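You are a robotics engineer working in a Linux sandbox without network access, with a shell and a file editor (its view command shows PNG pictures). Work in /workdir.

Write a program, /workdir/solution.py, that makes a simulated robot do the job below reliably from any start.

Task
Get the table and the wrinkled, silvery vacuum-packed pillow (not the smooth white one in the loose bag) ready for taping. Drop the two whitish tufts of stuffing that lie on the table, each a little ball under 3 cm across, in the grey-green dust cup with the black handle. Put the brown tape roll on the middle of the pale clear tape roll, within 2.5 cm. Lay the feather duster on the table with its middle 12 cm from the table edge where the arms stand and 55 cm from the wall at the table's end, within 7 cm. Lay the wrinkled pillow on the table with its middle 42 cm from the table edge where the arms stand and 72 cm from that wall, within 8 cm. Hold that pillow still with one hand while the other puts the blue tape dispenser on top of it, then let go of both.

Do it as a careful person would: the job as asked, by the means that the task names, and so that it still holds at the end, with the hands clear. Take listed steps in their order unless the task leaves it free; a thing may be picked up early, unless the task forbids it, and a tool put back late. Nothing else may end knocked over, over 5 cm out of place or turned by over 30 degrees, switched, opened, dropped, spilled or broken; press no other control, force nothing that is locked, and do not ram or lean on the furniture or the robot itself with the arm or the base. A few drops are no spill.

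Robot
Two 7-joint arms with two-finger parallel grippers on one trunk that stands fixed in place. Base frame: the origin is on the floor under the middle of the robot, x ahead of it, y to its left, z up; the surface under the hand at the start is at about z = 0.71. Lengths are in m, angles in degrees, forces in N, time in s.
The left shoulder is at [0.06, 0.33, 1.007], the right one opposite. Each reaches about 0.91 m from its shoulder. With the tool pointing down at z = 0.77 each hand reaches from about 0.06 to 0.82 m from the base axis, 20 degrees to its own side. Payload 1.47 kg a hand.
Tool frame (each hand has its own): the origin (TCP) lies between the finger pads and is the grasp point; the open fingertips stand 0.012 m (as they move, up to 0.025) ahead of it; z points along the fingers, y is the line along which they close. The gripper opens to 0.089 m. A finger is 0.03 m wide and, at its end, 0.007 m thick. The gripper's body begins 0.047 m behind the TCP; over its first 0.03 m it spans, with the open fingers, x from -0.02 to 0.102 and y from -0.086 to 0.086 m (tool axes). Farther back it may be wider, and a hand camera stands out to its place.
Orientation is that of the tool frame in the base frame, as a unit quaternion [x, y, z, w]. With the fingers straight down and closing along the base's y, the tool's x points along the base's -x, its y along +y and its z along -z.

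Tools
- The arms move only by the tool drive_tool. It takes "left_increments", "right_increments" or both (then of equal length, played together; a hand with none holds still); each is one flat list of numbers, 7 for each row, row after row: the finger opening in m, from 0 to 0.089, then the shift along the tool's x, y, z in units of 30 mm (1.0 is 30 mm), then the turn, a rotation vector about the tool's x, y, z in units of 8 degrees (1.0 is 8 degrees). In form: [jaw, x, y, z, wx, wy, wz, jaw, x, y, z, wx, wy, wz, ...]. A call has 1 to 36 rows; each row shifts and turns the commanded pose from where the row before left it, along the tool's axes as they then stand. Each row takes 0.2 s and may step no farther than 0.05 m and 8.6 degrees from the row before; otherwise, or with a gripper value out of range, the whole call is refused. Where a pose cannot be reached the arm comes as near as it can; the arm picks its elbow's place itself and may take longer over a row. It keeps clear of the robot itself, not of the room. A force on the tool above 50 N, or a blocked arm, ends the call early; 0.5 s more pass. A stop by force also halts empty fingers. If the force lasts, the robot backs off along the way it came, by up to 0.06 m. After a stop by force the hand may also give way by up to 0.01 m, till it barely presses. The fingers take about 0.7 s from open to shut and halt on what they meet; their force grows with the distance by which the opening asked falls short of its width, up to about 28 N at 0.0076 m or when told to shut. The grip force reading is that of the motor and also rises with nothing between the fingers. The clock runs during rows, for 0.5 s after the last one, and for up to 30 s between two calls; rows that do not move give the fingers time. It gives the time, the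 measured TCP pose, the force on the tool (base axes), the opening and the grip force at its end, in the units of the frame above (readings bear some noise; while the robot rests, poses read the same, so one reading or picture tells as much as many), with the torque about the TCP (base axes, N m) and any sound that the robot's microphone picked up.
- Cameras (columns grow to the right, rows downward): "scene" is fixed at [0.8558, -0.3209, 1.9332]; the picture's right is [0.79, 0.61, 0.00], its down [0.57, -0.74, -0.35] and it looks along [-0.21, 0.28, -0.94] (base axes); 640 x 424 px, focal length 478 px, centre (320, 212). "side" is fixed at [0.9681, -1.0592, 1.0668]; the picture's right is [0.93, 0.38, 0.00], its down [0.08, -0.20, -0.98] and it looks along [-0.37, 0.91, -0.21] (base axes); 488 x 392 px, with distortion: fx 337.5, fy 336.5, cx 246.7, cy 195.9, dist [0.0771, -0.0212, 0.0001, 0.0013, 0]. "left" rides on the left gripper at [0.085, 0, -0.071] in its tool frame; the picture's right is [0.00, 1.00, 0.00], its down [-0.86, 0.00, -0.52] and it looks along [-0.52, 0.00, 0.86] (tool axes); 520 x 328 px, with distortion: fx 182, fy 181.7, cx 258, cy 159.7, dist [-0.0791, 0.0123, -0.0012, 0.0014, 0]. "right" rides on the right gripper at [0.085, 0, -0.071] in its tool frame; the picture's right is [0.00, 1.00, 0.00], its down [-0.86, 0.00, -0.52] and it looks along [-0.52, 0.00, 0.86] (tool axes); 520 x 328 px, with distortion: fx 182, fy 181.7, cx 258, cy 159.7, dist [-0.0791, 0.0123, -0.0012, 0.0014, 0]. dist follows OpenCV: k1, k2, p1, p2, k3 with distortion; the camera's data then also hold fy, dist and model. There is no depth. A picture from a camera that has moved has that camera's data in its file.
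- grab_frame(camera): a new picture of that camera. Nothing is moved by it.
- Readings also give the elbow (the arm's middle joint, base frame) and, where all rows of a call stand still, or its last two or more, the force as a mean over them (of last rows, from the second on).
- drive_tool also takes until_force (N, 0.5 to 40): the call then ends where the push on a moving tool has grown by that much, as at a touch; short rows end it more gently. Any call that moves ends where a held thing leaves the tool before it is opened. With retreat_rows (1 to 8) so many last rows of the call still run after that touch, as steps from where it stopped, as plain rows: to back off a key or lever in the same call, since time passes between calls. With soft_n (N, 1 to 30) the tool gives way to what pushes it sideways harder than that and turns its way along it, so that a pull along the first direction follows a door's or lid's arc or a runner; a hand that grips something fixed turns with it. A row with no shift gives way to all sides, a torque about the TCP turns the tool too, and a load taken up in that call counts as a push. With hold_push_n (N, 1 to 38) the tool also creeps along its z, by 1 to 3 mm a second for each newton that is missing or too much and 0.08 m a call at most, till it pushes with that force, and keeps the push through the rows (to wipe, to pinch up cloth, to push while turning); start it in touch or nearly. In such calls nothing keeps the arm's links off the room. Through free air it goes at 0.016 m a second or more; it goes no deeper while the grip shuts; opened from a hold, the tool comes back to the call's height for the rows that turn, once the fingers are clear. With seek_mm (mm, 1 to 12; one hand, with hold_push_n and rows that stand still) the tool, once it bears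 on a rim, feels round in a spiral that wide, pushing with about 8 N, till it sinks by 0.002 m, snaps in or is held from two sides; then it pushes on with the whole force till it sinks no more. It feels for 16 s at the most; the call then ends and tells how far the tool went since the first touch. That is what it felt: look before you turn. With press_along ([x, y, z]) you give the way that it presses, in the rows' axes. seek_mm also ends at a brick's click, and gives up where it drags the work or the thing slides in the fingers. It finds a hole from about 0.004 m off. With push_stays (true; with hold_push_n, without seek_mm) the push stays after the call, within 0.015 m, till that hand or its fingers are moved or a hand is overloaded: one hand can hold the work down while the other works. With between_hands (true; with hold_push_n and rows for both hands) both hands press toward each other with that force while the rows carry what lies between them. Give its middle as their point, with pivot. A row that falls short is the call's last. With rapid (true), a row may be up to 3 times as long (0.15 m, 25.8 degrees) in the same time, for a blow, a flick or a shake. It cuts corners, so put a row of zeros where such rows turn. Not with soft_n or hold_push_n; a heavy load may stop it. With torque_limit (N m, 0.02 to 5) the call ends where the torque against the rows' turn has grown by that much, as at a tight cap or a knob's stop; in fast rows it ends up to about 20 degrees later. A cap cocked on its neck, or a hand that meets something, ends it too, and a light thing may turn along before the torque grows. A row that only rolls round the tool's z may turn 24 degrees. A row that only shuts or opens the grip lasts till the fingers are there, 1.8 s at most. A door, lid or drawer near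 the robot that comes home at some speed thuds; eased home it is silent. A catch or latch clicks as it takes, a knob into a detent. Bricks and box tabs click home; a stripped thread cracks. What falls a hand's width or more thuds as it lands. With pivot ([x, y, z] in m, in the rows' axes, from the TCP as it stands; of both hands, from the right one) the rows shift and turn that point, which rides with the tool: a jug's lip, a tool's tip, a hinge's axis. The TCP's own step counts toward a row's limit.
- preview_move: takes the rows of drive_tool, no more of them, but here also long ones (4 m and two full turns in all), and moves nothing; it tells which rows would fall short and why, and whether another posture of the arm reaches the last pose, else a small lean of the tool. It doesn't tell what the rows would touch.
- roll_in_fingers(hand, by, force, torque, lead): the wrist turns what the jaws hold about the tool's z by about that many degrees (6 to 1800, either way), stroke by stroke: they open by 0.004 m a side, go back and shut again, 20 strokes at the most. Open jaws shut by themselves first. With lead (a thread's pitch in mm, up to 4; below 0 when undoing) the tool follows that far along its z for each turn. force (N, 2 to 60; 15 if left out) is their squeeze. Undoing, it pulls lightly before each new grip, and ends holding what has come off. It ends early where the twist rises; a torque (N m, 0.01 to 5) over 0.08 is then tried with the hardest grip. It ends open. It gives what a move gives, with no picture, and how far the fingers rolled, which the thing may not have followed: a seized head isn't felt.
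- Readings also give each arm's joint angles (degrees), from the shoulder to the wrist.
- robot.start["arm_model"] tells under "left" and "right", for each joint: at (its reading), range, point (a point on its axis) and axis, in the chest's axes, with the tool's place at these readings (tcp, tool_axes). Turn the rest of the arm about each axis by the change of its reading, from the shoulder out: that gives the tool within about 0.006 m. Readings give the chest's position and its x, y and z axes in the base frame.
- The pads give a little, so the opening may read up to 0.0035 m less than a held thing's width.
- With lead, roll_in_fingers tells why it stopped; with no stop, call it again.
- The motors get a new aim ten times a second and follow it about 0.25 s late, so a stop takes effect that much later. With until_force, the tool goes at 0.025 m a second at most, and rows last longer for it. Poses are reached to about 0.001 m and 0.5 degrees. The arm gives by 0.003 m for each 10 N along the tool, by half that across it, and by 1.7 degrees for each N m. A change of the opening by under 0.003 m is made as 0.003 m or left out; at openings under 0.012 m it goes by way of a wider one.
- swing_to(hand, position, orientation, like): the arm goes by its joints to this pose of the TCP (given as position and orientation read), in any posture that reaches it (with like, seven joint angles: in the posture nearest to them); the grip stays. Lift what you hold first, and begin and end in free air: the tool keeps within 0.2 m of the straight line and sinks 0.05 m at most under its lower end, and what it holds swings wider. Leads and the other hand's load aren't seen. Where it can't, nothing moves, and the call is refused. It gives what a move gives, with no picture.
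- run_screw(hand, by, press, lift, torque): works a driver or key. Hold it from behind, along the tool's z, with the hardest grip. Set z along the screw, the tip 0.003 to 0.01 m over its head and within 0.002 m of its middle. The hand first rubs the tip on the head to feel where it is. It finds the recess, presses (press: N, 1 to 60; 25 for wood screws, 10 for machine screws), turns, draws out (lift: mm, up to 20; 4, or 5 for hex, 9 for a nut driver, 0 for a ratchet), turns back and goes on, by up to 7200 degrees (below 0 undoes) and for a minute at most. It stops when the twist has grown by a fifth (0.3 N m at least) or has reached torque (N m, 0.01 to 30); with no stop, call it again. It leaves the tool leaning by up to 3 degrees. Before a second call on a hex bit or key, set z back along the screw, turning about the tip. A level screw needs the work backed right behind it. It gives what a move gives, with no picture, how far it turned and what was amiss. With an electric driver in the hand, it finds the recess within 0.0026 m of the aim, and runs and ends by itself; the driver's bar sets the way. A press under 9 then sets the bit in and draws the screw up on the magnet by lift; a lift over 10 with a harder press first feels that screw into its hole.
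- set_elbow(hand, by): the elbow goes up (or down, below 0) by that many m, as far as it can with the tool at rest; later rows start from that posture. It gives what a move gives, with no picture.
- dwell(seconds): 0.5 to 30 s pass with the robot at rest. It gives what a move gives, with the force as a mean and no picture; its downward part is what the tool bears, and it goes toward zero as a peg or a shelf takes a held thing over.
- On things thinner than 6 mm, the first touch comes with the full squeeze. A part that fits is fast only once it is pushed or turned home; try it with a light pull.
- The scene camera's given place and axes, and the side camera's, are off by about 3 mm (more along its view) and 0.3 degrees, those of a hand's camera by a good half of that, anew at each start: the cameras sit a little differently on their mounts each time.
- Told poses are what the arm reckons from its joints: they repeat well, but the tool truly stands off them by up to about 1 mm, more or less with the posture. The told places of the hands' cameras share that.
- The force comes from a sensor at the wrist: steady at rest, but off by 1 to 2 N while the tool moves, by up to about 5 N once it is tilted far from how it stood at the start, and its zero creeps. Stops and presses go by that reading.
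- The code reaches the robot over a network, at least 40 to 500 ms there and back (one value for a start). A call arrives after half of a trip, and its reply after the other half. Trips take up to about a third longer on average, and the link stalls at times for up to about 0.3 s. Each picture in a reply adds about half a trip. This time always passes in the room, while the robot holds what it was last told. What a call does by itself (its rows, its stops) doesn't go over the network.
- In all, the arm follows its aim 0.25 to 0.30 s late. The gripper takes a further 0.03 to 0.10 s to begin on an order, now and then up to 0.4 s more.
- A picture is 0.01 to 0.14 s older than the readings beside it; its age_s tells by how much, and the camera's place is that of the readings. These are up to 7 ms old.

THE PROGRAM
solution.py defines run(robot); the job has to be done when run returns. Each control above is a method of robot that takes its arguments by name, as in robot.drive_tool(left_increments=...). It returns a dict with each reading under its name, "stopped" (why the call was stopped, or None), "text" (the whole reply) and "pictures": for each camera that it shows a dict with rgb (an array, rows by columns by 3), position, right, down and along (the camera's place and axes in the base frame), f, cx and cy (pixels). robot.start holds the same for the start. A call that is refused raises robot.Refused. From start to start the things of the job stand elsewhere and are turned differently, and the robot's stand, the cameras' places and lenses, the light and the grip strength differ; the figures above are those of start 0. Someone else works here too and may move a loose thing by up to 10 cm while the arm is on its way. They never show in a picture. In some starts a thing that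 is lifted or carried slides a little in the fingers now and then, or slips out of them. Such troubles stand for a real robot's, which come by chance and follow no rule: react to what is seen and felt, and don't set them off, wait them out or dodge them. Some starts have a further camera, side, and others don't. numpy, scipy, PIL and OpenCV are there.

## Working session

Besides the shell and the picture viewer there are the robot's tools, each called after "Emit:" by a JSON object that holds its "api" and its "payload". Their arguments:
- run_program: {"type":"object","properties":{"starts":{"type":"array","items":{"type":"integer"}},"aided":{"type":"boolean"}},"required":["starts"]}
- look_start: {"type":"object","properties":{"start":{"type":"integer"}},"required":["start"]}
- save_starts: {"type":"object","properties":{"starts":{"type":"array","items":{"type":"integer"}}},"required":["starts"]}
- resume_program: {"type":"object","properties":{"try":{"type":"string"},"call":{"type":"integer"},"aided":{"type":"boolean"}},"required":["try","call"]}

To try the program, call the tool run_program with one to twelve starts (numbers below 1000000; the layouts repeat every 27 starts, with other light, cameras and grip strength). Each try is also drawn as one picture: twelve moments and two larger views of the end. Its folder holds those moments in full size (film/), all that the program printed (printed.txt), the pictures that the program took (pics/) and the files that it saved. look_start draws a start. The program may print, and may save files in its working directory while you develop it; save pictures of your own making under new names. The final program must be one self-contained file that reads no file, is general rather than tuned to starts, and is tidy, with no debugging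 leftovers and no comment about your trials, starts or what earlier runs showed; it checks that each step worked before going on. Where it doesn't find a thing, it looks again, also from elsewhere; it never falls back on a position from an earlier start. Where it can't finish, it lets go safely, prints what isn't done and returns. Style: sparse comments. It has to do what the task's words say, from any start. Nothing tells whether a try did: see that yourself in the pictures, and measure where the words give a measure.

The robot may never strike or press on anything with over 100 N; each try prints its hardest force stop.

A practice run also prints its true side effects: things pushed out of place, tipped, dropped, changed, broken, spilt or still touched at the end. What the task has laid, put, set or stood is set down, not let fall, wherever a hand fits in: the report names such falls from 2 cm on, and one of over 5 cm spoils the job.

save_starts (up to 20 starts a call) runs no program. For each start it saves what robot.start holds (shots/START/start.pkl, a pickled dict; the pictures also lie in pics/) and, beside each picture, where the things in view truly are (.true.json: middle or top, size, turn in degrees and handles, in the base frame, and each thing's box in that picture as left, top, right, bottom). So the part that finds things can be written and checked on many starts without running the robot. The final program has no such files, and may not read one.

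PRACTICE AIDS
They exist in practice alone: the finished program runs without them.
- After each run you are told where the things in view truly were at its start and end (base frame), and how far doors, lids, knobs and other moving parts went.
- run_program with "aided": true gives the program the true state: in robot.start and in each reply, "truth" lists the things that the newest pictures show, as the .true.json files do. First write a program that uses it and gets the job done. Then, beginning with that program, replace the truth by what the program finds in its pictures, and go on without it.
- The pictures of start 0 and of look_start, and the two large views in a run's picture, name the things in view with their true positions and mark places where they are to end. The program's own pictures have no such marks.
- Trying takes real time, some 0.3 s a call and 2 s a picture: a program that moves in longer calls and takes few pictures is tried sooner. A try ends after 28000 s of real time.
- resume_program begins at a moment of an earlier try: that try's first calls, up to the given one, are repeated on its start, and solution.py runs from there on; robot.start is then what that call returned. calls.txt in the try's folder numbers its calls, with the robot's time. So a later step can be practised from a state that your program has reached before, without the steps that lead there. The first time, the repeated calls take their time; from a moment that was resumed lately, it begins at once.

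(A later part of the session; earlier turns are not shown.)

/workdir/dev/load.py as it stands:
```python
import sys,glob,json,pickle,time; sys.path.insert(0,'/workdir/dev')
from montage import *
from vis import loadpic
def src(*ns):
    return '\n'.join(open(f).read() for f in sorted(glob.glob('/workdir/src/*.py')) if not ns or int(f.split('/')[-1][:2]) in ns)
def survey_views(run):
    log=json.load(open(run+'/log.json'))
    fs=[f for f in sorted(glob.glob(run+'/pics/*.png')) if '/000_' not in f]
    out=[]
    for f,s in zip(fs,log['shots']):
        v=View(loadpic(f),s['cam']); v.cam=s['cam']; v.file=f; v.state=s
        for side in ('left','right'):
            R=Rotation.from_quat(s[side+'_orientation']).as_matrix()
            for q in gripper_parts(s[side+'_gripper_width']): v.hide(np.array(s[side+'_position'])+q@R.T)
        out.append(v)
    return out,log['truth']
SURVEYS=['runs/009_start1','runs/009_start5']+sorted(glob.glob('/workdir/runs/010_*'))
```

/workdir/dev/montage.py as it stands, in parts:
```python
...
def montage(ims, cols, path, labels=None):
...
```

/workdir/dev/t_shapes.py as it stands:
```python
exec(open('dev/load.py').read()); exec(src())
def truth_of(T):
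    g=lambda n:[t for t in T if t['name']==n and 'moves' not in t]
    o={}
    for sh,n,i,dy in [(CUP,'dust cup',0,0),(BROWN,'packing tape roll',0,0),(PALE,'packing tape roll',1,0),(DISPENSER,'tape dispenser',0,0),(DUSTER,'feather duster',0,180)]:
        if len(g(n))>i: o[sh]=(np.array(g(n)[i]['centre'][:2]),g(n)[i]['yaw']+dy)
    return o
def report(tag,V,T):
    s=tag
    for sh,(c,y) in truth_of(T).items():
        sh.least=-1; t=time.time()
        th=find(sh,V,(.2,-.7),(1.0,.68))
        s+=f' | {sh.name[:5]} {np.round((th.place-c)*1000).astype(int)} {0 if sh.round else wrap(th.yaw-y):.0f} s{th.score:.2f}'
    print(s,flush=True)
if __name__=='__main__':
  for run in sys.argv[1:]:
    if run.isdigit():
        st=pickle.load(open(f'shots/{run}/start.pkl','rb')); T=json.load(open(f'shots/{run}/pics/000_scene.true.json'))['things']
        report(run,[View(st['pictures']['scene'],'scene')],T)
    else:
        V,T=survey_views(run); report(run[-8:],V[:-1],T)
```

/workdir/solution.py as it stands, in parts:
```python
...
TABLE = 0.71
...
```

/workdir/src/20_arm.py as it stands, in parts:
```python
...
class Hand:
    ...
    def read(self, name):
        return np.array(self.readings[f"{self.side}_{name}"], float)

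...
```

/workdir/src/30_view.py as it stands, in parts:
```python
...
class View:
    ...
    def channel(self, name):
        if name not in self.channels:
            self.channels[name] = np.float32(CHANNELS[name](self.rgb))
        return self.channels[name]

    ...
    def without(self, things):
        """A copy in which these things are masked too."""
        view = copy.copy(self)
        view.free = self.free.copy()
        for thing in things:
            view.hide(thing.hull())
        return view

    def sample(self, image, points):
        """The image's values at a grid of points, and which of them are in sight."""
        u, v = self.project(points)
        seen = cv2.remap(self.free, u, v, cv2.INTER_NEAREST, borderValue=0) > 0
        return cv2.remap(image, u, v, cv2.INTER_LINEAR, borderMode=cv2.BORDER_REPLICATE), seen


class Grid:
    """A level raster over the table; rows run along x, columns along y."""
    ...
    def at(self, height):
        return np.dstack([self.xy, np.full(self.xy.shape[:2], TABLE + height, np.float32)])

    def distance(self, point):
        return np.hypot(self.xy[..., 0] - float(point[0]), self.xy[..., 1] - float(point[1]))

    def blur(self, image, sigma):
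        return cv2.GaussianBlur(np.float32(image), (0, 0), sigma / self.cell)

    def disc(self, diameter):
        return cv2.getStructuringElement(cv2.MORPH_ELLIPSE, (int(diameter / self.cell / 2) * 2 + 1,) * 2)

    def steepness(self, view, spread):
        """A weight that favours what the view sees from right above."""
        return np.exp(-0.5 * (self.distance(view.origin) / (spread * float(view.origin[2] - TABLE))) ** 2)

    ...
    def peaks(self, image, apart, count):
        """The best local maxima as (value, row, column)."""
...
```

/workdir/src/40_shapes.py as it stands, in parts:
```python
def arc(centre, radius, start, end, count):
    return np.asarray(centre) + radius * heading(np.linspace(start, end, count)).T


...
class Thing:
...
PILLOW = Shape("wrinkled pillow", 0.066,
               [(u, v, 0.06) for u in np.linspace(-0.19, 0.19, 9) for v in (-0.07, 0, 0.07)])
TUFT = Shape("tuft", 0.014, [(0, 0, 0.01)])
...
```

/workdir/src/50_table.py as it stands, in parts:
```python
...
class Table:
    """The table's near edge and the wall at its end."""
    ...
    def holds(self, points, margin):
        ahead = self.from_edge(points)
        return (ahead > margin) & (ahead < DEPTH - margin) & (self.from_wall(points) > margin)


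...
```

View /workdir/view/a.png

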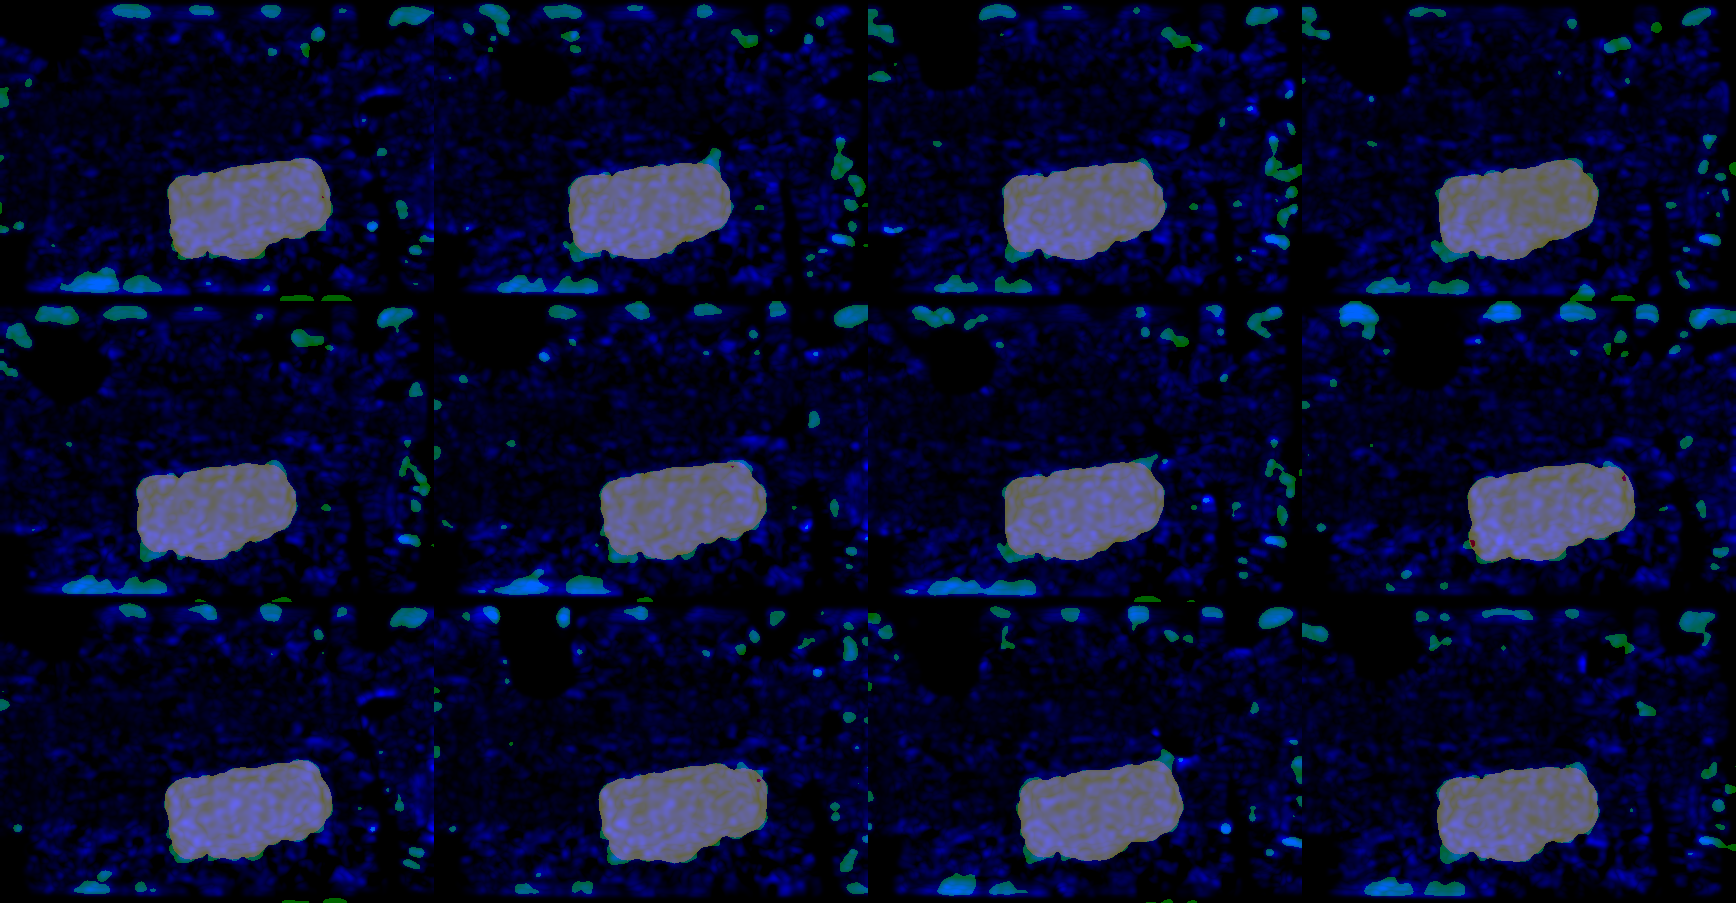

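```bash
cd /workdir && sed -i '/pillow.debug/d' src/50_table.py
cat >> src/50_table.py <<'E'


def find_clutter(views, table):
    """Discs over the large white bundles that are no part of the job."""
    grid = Grid((table.edge, -1.0), (table.edge + DEPTH, table.wall + 0.05), 0.01)
    levels = []
    for view in views:
        light, seen = view.sample(cv2.blur(view.channel("light"), (7, 7)), grid.at(0.03))
        levels.append(np.where(seen & (grid.distance(view.origin) < 0.55), light, np.inf))
    dimmest = np.min(levels, axis=0)
    white = np.uint8((dimmest > 0.25) & np.isfinite(dimmest) & table.holds(grid.xy, 0.0))
    middles = grid.xy[::2, ::2][cv2.erode(white, grid.disc(0.09))[::2, ::2] > 0]
    find_clutter.debug = grid, dimmest, white
    return np.c_[middles, np.tile([0.055, TABLE + 0.15], (len(middles), 1))]


def roundness(light, grid):
    """By how much a tuft-sized spot stands out from its surroundings on all sides, brighter or darker."""
    smooth = grid.blur(light, 0.002)
    spot = grid.blur(light, 0.0025)
    ring = np.array([np.roll(smooth, tuple(np.rint(shift / grid.cell).astype(int)), (0, 1))
                     for shift in arc((0, 0), 0.0125, 0, 330, 12)])
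    ring.sort(axis=0)
    return spot - ring[-3], ring[2] - spot


def find_tufts(views, table, low, high, count):
    """The most tuft-like spots, best first."""
    grid = Grid(low, high, 0.0015)
    total = weights = np.zeros(grid.xy.shape[:2], np.float32)
    for view in views:
        light, seen = view.sample(view.channel("light"), grid.at(0.007))
        if not seen.any():
            continue
        bright, dark = roundness(light, grid)
        weight = cv2.erode(np.uint8(seen), grid.disc(0.025), borderValue=0) * grid.steepness(view, 0.6)
        total, weights = total + weight * np.clip(np.maximum(bright, dark), 0, 1), weights + weight
    scores = total / (weights + 0.3) * table.holds(grid.xy, 0.015)
    return [Thing(TUFT, grid.xy[row, column], score=value) for value, row, column in grid.peaks(scores, 0.018, count)]
E
cat > dev/t_tuft.py <<'E'
exec(open('dev/t_shapes.py').read().split("if __name__")[0])
out=[];lab=[]
for run in (sys.argv[1:] or SURVEYS):
    V,T=survey_views(run); V=V[:-1]
    wall=[t for t in T if t['name']=='packing table'][0]['centre'][1]+.807
    things=[Thing(sh,c,y) for sh,(c,y) in truth_of(T).items()]
    W=[v.without(things) for v in V]
    tb=Table(W); p=Thing(PILLOW,(.82,wall-.659),100); W=[v.without([p]) for v in W]
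    cl=find_clutter(W,tb); g,d,w=find_clutter.debug
    im=np.dstack([np.clip(np.nan_to_num(d,posinf=-5)*60+128,0,255)]*3).astype('u1'); im=cv2.resize(im,None,fx=2.5,fy=2.5,interpolation=0)
    for x,y,r,_ in cl: cv2.circle(im,(int((y-g.low[1])*250),int((x-g.low[0])*250)),int(r*250),(0,0,255),1)
    out.append(im)
    t=time.time(); F=find_tufts(W,tb,(.19,-.7),(1.0,.6),6)
    tr=np.array([t['centre'][:2] for t in T if t['name']=='stuffing tuft'])
    print(run[-7:],round(time.time()-t,1),' '.join((f'[T {f.score:.2f} e{np.linalg.norm(tr-f.place,axis=1).min()*1000:.0f}]' if np.linalg.norm(tr-f.place,axis=1).min()<.012 else f'({f.place[0]:.2f},w{f.place[1]-wall:.2f} {f.score:.2f})') for f in F), np.round(tr[:,0],2))
montage(out,4,'view/a.png')
E
python3 dev/t_tuft.py
```

```text
_start1 1.3 [T 0.77 e1] (0.73,w-0.12 0.76) (0.86,w-0.12 0.75) (0.75,w-0.12 0.73) (0.88,w-0.11 0.73) [T 0.73 e3] [0.51 0.5 ]
_start5 1.2 (0.86,w-0.11 0.84) (0.80,w-0.11 0.78) (0.62,w-1.28 0.78) (0.83,w-0.11 0.77) (0.49,w-0.42 0.70) (0.66,w-1.27 0.70) [0.34 0.64]
start15 1.2 (0.83,w-0.12 0.85) (0.86,w-0.12 0.85) (0.80,w-0.12 0.84) (0.62,w-1.28 0.79) (0.73,w-0.12 0.74) (0.93,w-0.41 0.72) [0.4  0.39]
start17 1.2 (0.86,w-0.12 0.81) (0.49,w-0.48 0.81) (0.62,w-1.28 0.79) (0.90,w-0.11 0.76) (0.73,w-0.12 0.73) (0.93,w-0.41 0.72) [0.32 0.52]
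start18 1.2 (0.86,w-0.11 0.84) (0.83,w-0.11 0.84) [T 0.83 e5] [T 0.81 e3] (0.80,w-0.11 0.81) (0.62,w-1.28 0.78) [0.42 0.5 ]
_start2 1.2 (0.48,w-0.43 0.78) (0.75,w-0.11 0.78) (0.73,w-0.11 0.77) (0.86,w-0.11 0.76) (0.84,w-0.12 0.75) (0.88,w-0.11 0.75) [0.5  0.68]
start24 1.2 (0.86,w-0.12 0.84) (0.83,w-0.12 0.80) (0.62,w-1.28 0.77) (0.49,w-0.49 0.74) (0.93,w-0.41 0.72) (0.73,w-0.12 0.71) [0.32 0.47]
start25 1.0 [T 0.81 e1] (0.76,w-0.11 0.78) (0.49,w-0.42 0.76) (0.86,w-0.11 0.76) (0.49,w-0.48 0.75) (0.85,w-0.13 0.75) [0.3  0.62]
start28 1.0 (0.48,w-0.49 0.81) (0.75,w-0.11 0.78) [T 0.77 e7] (0.85,w-0.12 0.76) (0.49,w-0.42 0.75) [T 0.74 e4] [0.51 0.5 ]
_start3 0.9 (0.48,w-0.42 0.79) (0.85,w-0.12 0.77) (0.79,w-0.12 0.77) (0.51,w-0.44 0.77) (0.49,w-0.48 0.76) (0.51,w-0.47 0.74) [0.28 0.62]
start36 1.0 (0.86,w-0.11 0.81) (0.76,w-0.11 0.81) (0.62,w-1.28 0.80) [T 0.76 e4] (0.93,w-0.41 0.75) (0.83,w-0.11 0.74) [0.47 0.57]
start37 1.2 (0.83,w-0.11 0.83) (0.86,w-0.11 0.81) (0.62,w-1.28 0.79) (0.75,w-0.11 0.78) (0.81,w-0.11 0.77) (0.74,w-0.11 0.74) [0.32 0.65]
```

View /workdir/view/a.png

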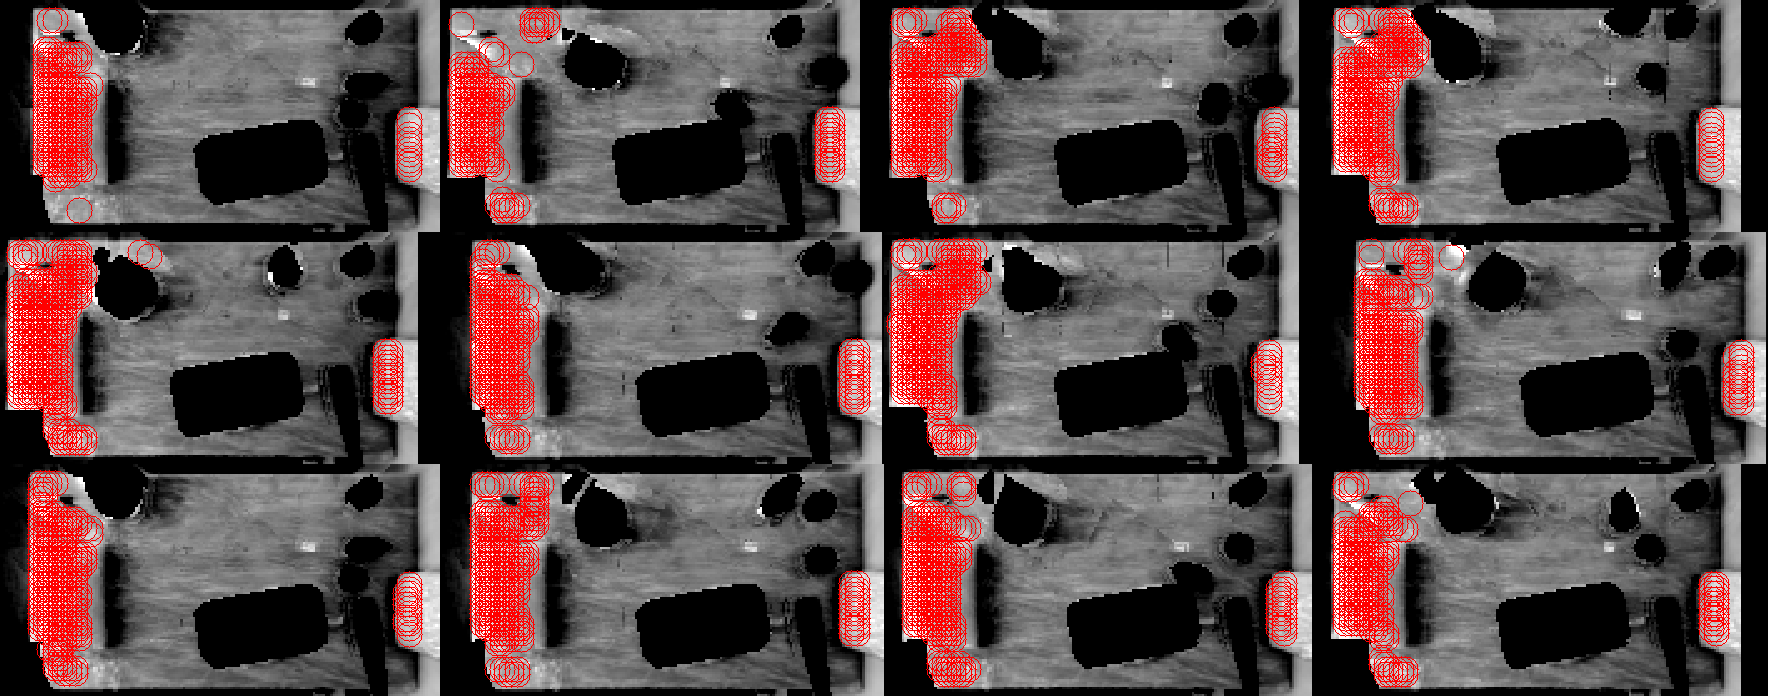

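```bash
cd /workdir && python3 - <<'E'
s=open('src/50_table.py').read()
a=s.index('def roundness')
s=s[:a]+'''def ring_around(image, grid, radius):
    shifts = np.rint(arc((0, 0), radius, 0, 330, 12) / grid.cell).astype(int)
    return np.array([np.roll(image, tuple(shift), (0, 1)) for shift in shifts])


def find_tufts(views, table, low, high, count):
    """The small spots that are brighter than plain table on all sides, best first."""
    grid = Grid(low, high, 0.0015)
    total = weights = np.zeros(grid.xy.shape[:2], np.float32)
    for view in views:
        light, seen = view.sample(view.channel("light"), grid.at(0.007))
        light = grid.blur(cv2.morphologyEx(light, cv2.MORPH_OPEN, grid.disc(0.0065)), 0.0015)
        ring = ring_around(light, grid, 0.013)
        # Against the lamp's glare a tuft does not stand out, so such views have no say there.
        weight = cv2.erode(np.uint8(seen), grid.disc(0.024), borderValue=0) * grid.steepness(view, 0.5)
        weight *= np.clip(1 - ring.mean(0), 0.02, 1)
        total = total + weight * np.clip(grid.blur(light, 0.002) - ring.max(0), -0.3, 1.2)
        weights = weights + weight
    scores = total / (weights + 0.15) * table.holds(grid.xy, 0.015)
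    return [Thing(TUFT, grid.xy[row, column], score=value) for value, row, column in grid.peaks(scores, 0.018, count)]
'''
open('src/50_table.py','w').write(s)
E
python3 dev/t_tuft.py
```

```text
_start1 1.0 [T 0.92 e3] (0.98,w-1.27 0.70) [T 0.67 e3] (0.97,w-1.37 0.40) (0.91,w-1.32 0.31) (0.41,w-0.58 0.25) [0.51 0.5 ]
_start5 1.0 [T 0.95 e4] [T 0.57 e4] (0.98,w-1.27 0.41) (0.60,w-0.36 0.39) (0.37,w-0.79 0.34) (0.88,w-1.28 0.31) [0.34 0.64]
start15 1.0 [T 0.64 e5] (0.98,w-1.28 0.39) (0.93,w-0.41 0.33) (0.79,w-1.08 0.32) (0.95,w-0.46 0.30) (0.98,w-0.50 0.28) [0.4  0.39]
start17 0.9 [T 0.57 e3] [T 0.49 e2] (0.98,w-1.28 0.35) (0.93,w-0.41 0.33) (0.83,w-1.06 0.28) (0.80,w-1.07 0.27) [0.32 0.52]
start18 0.9 [T 0.87 e5] [T 0.48 e4] (0.91,w-0.34 0.31) (0.55,w-0.31 0.30) (0.89,w-1.07 0.27) (0.74,w-1.22 0.26) [0.42 0.5 ]
_start2 0.9 [T 0.92 e9] (0.98,w-1.28 0.70) [T 0.61 e6] (0.91,w-1.32 0.36) (0.41,w-0.57 0.31) (0.88,w-1.11 0.28) [0.5  0.68]
start24 0.9 [T 0.88 e4] [T 0.60 e4] (0.98,w-1.27 0.37) (0.93,w-0.41 0.35) (0.60,w-0.36 0.33) (0.48,w-0.94 0.32) [0.32 0.47]
start25 0.9 [T 0.86 e3] (0.98,w-1.28 0.71) (0.85,w-0.12 0.42) (0.91,w-1.32 0.34) (0.79,w-0.14 0.34) (0.59,w-1.38 0.33) [0.3  0.62]
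start28 0.9 [T 0.86 e7] (0.98,w-1.28 0.71) [T 0.69 e5] (0.59,w-1.38 0.35) (0.46,w-1.19 0.33) (0.84,w-0.13 0.31) [0.51 0.5 ]
_start3 0.9 [T 1.00 e7] (0.98,w-1.28 0.71) (0.84,w-0.12 0.64) (0.55,w-0.31 0.51) (0.47,w-0.45 0.35) (0.79,w-0.13 0.34) [0.28 0.62]
start36 0.9 [T 0.93 e4] [T 0.88 e3] (0.98,w-1.28 0.57) (0.93,w-0.41 0.41) (0.48,w-0.94 0.35) (0.98,w-0.66 0.32) [0.47 0.57]
start37 0.9 [T 0.56 e6] (0.98,w-0.67 0.44) [T 0.43 e2] (0.93,w-0.41 0.33) (0.98,w-1.28 0.32) (0.79,w-0.13 0.31) [0.32 0.65]
```

```bash
cd /workdir && cat > dev/t_gain.py <<'E'
exec(open('dev/t_shapes.py').read().split("if __name__")[0])
for run in SURVEYS[:4]:
    for cam in ('right','left'):
        s=run[-7:]+cam[0]
        for f in sorted(glob.glob(run+f'/pics/*_{cam}.png'))[1:]:
            im=cv2.imread(f)[...,::-1].astype(float); px=im[::4,::4].reshape(-1,3)
            grey=px[(np.ptp(px,axis=1)<.3*px.max(1))&(px.min(1)>40)&(px.max(1)<245)]; m=np.median(grey,axis=0)
            s+=f' | {m.mean():.0f} {100*(m[0]-m[2])/m.sum():.1f} f{im[300:325,235:280].mean():.1f}'
        print(s)
E
python3 dev/t_gain.py
```

```text
_start1r | 111 -0.9 f113.3 | 103 -0.6 f104.2 | 123 -0.8 f117.8 | 113 -0.6 f113.8 | 118 -0.3 f117.6 | 129 -0.8 f121.5 | 126 -0.8 f120.7 | 113 -0.9 f116.4
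_start1l | 117 2.3 f116.5 | 103 1.9 f107.3 | 112 1.5 f105.5 | 126 2.1 f127.7 | 122 2.2 f113.9 | 122 1.6 f109.4
_start5r | 123 -2.4 f119.7 | 131 -2.0 f129.6 | 130 -2.1 f117.8 | 124 -2.1 f119.4 | 129 -2.1 f124.7 | 131 -2.0 f119.1 | 126 -2.1 f113.4 | 126 -2.6 f120.5
_start5l | 138 -1.0 f139.6 | 128 -0.8 f142.6 | 134 -1.0 f132.1 | 128 -0.9 f130.0 | 122 -0.5 f117.4 | 149 -0.9 f144.1
start15r | 87 0.0 f90.8 | 92 0.0 f99.6 | 86 0.0 f82.4 | 91 0.4 f92.1 | 98 0.0 f101.0 | 97 0.0 f92.9 | 97 -0.3 f92.4 | 103 -0.3 f103.9
start15l | 107 -3.1 f97.8 | 97 -2.8 f91.3 | 108 -2.5 f86.9 | 107 -2.5 f91.5 | 119 -2.5 f96.1 | 110 -3.0 f89.2
start17r | 117 -1.1 f114.7 | 120 -1.1 f119.3 | 128 -1.0 f111.3 | 120 -0.6 f111.1 | 132 -0.8 f122.8 | 132 -1.3 f116.0 | 138 -1.2 f122.2 | 128 -1.2 f124.0
start17l | 124 -2.2 f122.3 | 103 -2.3 f109.0 | 120 -2.5 f114.3 | 116 -1.7 f113.2 | 135 -1.7 f126.9 | 125 -2.4 f113.4
```

```bash
cd /workdir
cat dev/e2.py dev/e3.py; grep -v "^$" runs/006_start0/printed.txt | cut -c1-220 | tail -30
```

```text
def run(robot):
    b = Bot(robot)
    swing(b, 'left', [0.45, 0.33, 1.0], down(180))
    swing(b, 'right', [0.45, -0.33, 1.0], down(180))
    b.pic('left', 'l0'); b.pic('right', 'r0')
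    R = down(190, -22)
    z = R.as_matrix()[:, 2]
    p = np.array([0.84, 0.370, 0.728])
    b.go('left', p - 0.14 * z, R); b.pic('left', 'd0')
    b.go('left', p - 0.04 * z, R); b.pic('left', 'd1')
    b.go('left', p, R, step=.01, until_force=5); b.pic('left', 'd2')
    show(b, 'feather duster')
    b.go('left', p, R, jaw=0, wait=5); b.pic('left', 'd3')
    show(b, 'feather duster')
    b.go('left', p + [0, 0, .03], R, step=.01, wait=3); b.pic('left', 'd4'); b.pic('side', 's4')
    show(b, 'feather duster')
    b.go('left', p + [-0.03, 0, .09], R, step=.01, wait=3); b.pic('left', 'd5'); b.pic('side', 's5')
    show(b, 'feather duster')
    b.go('left', p + [-0.2, -0.05, .12], R, step=.02, wait=10); b.pic('left', 'd6'); b.pic('side', 's6')
    show(b, 'feather duster')
def run(robot):
    b = Bot(robot)
    swing(b, 'left', [0.45, 0.33, 1.0], down(180))
    swing(b, 'right', [0.45, -0.33, 1.0], down(180))
    R = down(180 + 20, -15)
    z = R.as_matrix()[:, 2]
    p = np.array([0.80, -0.08, 0.78])
    b.go('right', p + [0, 0, .1], R); b.pic('right', 'p0')
    b.go('right', p + [0, 0, .03], R)
    b.go('right', p + [0, 0, -.04], R, step=.005, until_force=2); b.pic('right', 'p1')
    show(b, 'vacuum-packed pillow')
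    for k in range(3):
        b.go('right', b.pose('right')[0] + [0, 0, -.02], R, step=.003, until_force=4)
    b.pic('right', 'p2'); b.pic('side', 's2')
    show(b, 'vacuum-packed pillow')
    for k in range(3):
        b.go('right', b.pose('right')[0] + [-0.04, -0.01, 0], R, step=.01)
        show(b, 'vacuum-packed pillow')
    b.pic('right', 'p3'); b.pic('side', 's3')
    b.go('right', None, R, jaw=0.0, wait=6); b.pic('right', 'p4')
    show(b, 'vacuum-packed pillow')
    b.go('right', b.pose('right')[0] + [0, 0, 0.05], R, step=.01); b.pic('right', 'p5'); b.pic('side', 's5')
    show(b, 'vacuum-packed pillow')
t=3.9 swing left [  0.  -16.5   0.  128.4  -0.   68.1   0. ] [1.6, -16.6, -1.3, 128.5, -0.5, 67.9, 0.8] [0.4501, 0.3296, 1.0] None
t=7.6 swing right [ -0.  -16.6  -0.  128.5   0.   68.1   0. ] [1.3, -16.2, -1.2, 128.2, -0.3, 68.3, 0.2] [0.4505, -0.3303, 0.9999] None
t=11.2 right to [ 0.8  -0.08  0.88] at [ 0.7988 -0.0803  0.8792] rot err 0.38 F [-0.2, -0.6, -0.3] T [0.08, -0.03, 0.01] w 0.0889 g 0.1 J [17.3, 71.2, 6.1, 24.2, -6.0, 69.7, -0.2] stop None pics []
t=12.8 right to [ 0.8  -0.08  0.81] at [ 0.8001 -0.0801  0.8136] rot err 0.45 F [-0.3, -0.5, 0.4] T [0.07, -0.07, 0.02] w 0.0889 g 0.0 J [17.1, 69.7, 4.3, 37.7, -4.6, 57.4, -0.1] stop None pics []
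t=15.1 right to [ 0.8  -0.08  0.74] at [ 0.8002 -0.08    0.7864] rot err 0.12 F [-0.5, -0.6, 1.2] T [0.11, -0.01, 0.03] w 0.0889 g 0.0 J [17.0, 72.4, 4.4, 37.2, -4.4, 55.5, -0.3] stop stopped in row 8 (right hand): the f
    {'name': 'vacuum-packed pillow', 'centre': [0.82, -0.059, 0.74], 'corners': [[0.684, 0.144, 0.743], [0.756, -0.303, 0.743], [0.949, -0.288, 0.736], [0.817, 0.282, 0.71]], 'top_z': 0.775}
t=17.6 right to [ 0.8002 -0.08    0.7664] at [ 0.8011 -0.08    0.7845] rot err 0.20 F [-0.6, -0.9, 2.8] T [0.15, 0.09, 0.06] w 0.0889 g 0.6 J [17.0, 72.9, 4.4, 36.6, -4.4, 55.5, -0.3] stop stopped in row 5 (right hand): 
t=19.4 right to [ 0.8011 -0.08    0.7645] at [ 0.8008 -0.0799  0.7833] rot err 0.44 F [-0.5, -1.1, 3.5] T [0.15, 0.06, 0.06] w 0.0889 g 1.4 J [16.9, 72.1, 4.5, 38.2, -4.4, 54.3, -0.3] stop stopped in row 5 (right hand): 
t=21.1 right to [ 0.8008 -0.0799  0.7633] at [ 0.801  -0.0798  0.7828] rot err 0.22 F [-0.9, -1.1, 4.3] T [0.13, 0.07, 0.05] w 0.0889 g 0.2 J [17.1, 73.7, 4.4, 35.3, -4.3, 56.2, -0.5] stop stopped in row 4 (right hand): 
    {'name': 'vacuum-packed pillow', 'centre': [0.82, -0.059, 0.74], 'corners': [[0.684, 0.144, 0.743], [0.756, -0.303, 0.744], [0.949, -0.288, 0.736], [0.817, 0.282, 0.71]], 'top_z': 0.775}
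t=24.1 right to [ 0.761  -0.0898  0.7828] at [ 0.7609 -0.0888  0.7827] rot err 0.38 F [2.5, 0.2, 3.2] T [0.17, 0.05, -0.03] w 0.0889 g 0.2 J [16.3, 57.1, 4.3, 65.8, -4.7, 42.3, 1.6] stop None pics []
    {'name': 'vacuum-packed pillow', 'centre': [0.784, -0.067, 0.74], 'corners': [[0.647, 0.136, 0.742], [0.722, -0.312, 0.743], [0.916, -0.294, 0.736], [0.794, 0.271, 0.712]], 'top_z': 0.775}
t=26.2 right to [ 0.7209 -0.0988  0.7827] at [ 0.7208 -0.0982  0.7829] rot err 0.38 F [2.5, 0.4, 3.3] T [0.15, 0.04, -0.05] w 0.0889 g 0.1 J [16.1, 47.9, 4.2, 82.6, -5.0, 34.7, 2.7] stop None pics []
    {'name': 'vacuum-packed pillow', 'centre': [0.744, -0.076, 0.74], 'corners': [[0.607, 0.127, 0.742], [0.682, -0.32, 0.743], [0.875, -0.303, 0.736], [0.755, 0.262, 0.713]], 'top_z': 0.775}
t=28.4 right to [ 0.6808 -0.1082  0.7829] at [ 0.6806 -0.1073  0.7833] rot err 0.38 F [2.5, 0.0, 2.7] T [0.18, 0.08, -0.02] w 0.0889 g 0.4 J [16.1, 40.5, 4.2, 95.9, -5.2, 28.9, 3.6] stop None pics []
    {'name': 'vacuum-packed pillow', 'centre': [0.704, -0.085, 0.74], 'corners': [[0.567, 0.118, 0.742], [0.642, -0.33, 0.743], [0.835, -0.312, 0.736], [0.714, 0.253, 0.713]], 'top_z': 0.775}
t=35.0 right to None at [ 0.6806 -0.1043  0.7869] rot err 0.19 F [-1.4, 0.6, 8.5] T [0.18, 0.0, 0.04] w 0.0 g 22.1 J [16.2, 40.1, 4.3, 95.9, -5.4, 28.9, 3.5] stop None pics []
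    {'name': 'vacuum-packed pillow', 'centre': [0.706, -0.088, 0.74], 'corners': [[0.67, 0.255, 0.726], [0.644, -0.333, 0.744], [0.837, -0.316, 0.736], [0.699, 0.252, 0.71]], 'top_z': 0.775}
t=37.2 right to [ 0.6806 -0.1043  0.8369] at [ 0.6792 -0.105   0.8097] rot err 0.30 F [-0.4, -0.7, -0.4] T [0.1, -0.06, 0.01] w 0.0 g 22.3 J [16.2, 37.6, 4.4, 95.8, -5.2, 32.1, 3.5] stop stopped in row 4 (right hand): th
    {'name': 'vacuum-packed pillow', 'centre': [0.706, -0.089, 0.74], 'corners': [[0.67, 0.255, 0.726], [0.644, -0.334, 0.743], [0.837, -0.316, 0.735], [0.699, 0.252, 0.71]], 'top_z': 0.775}
```

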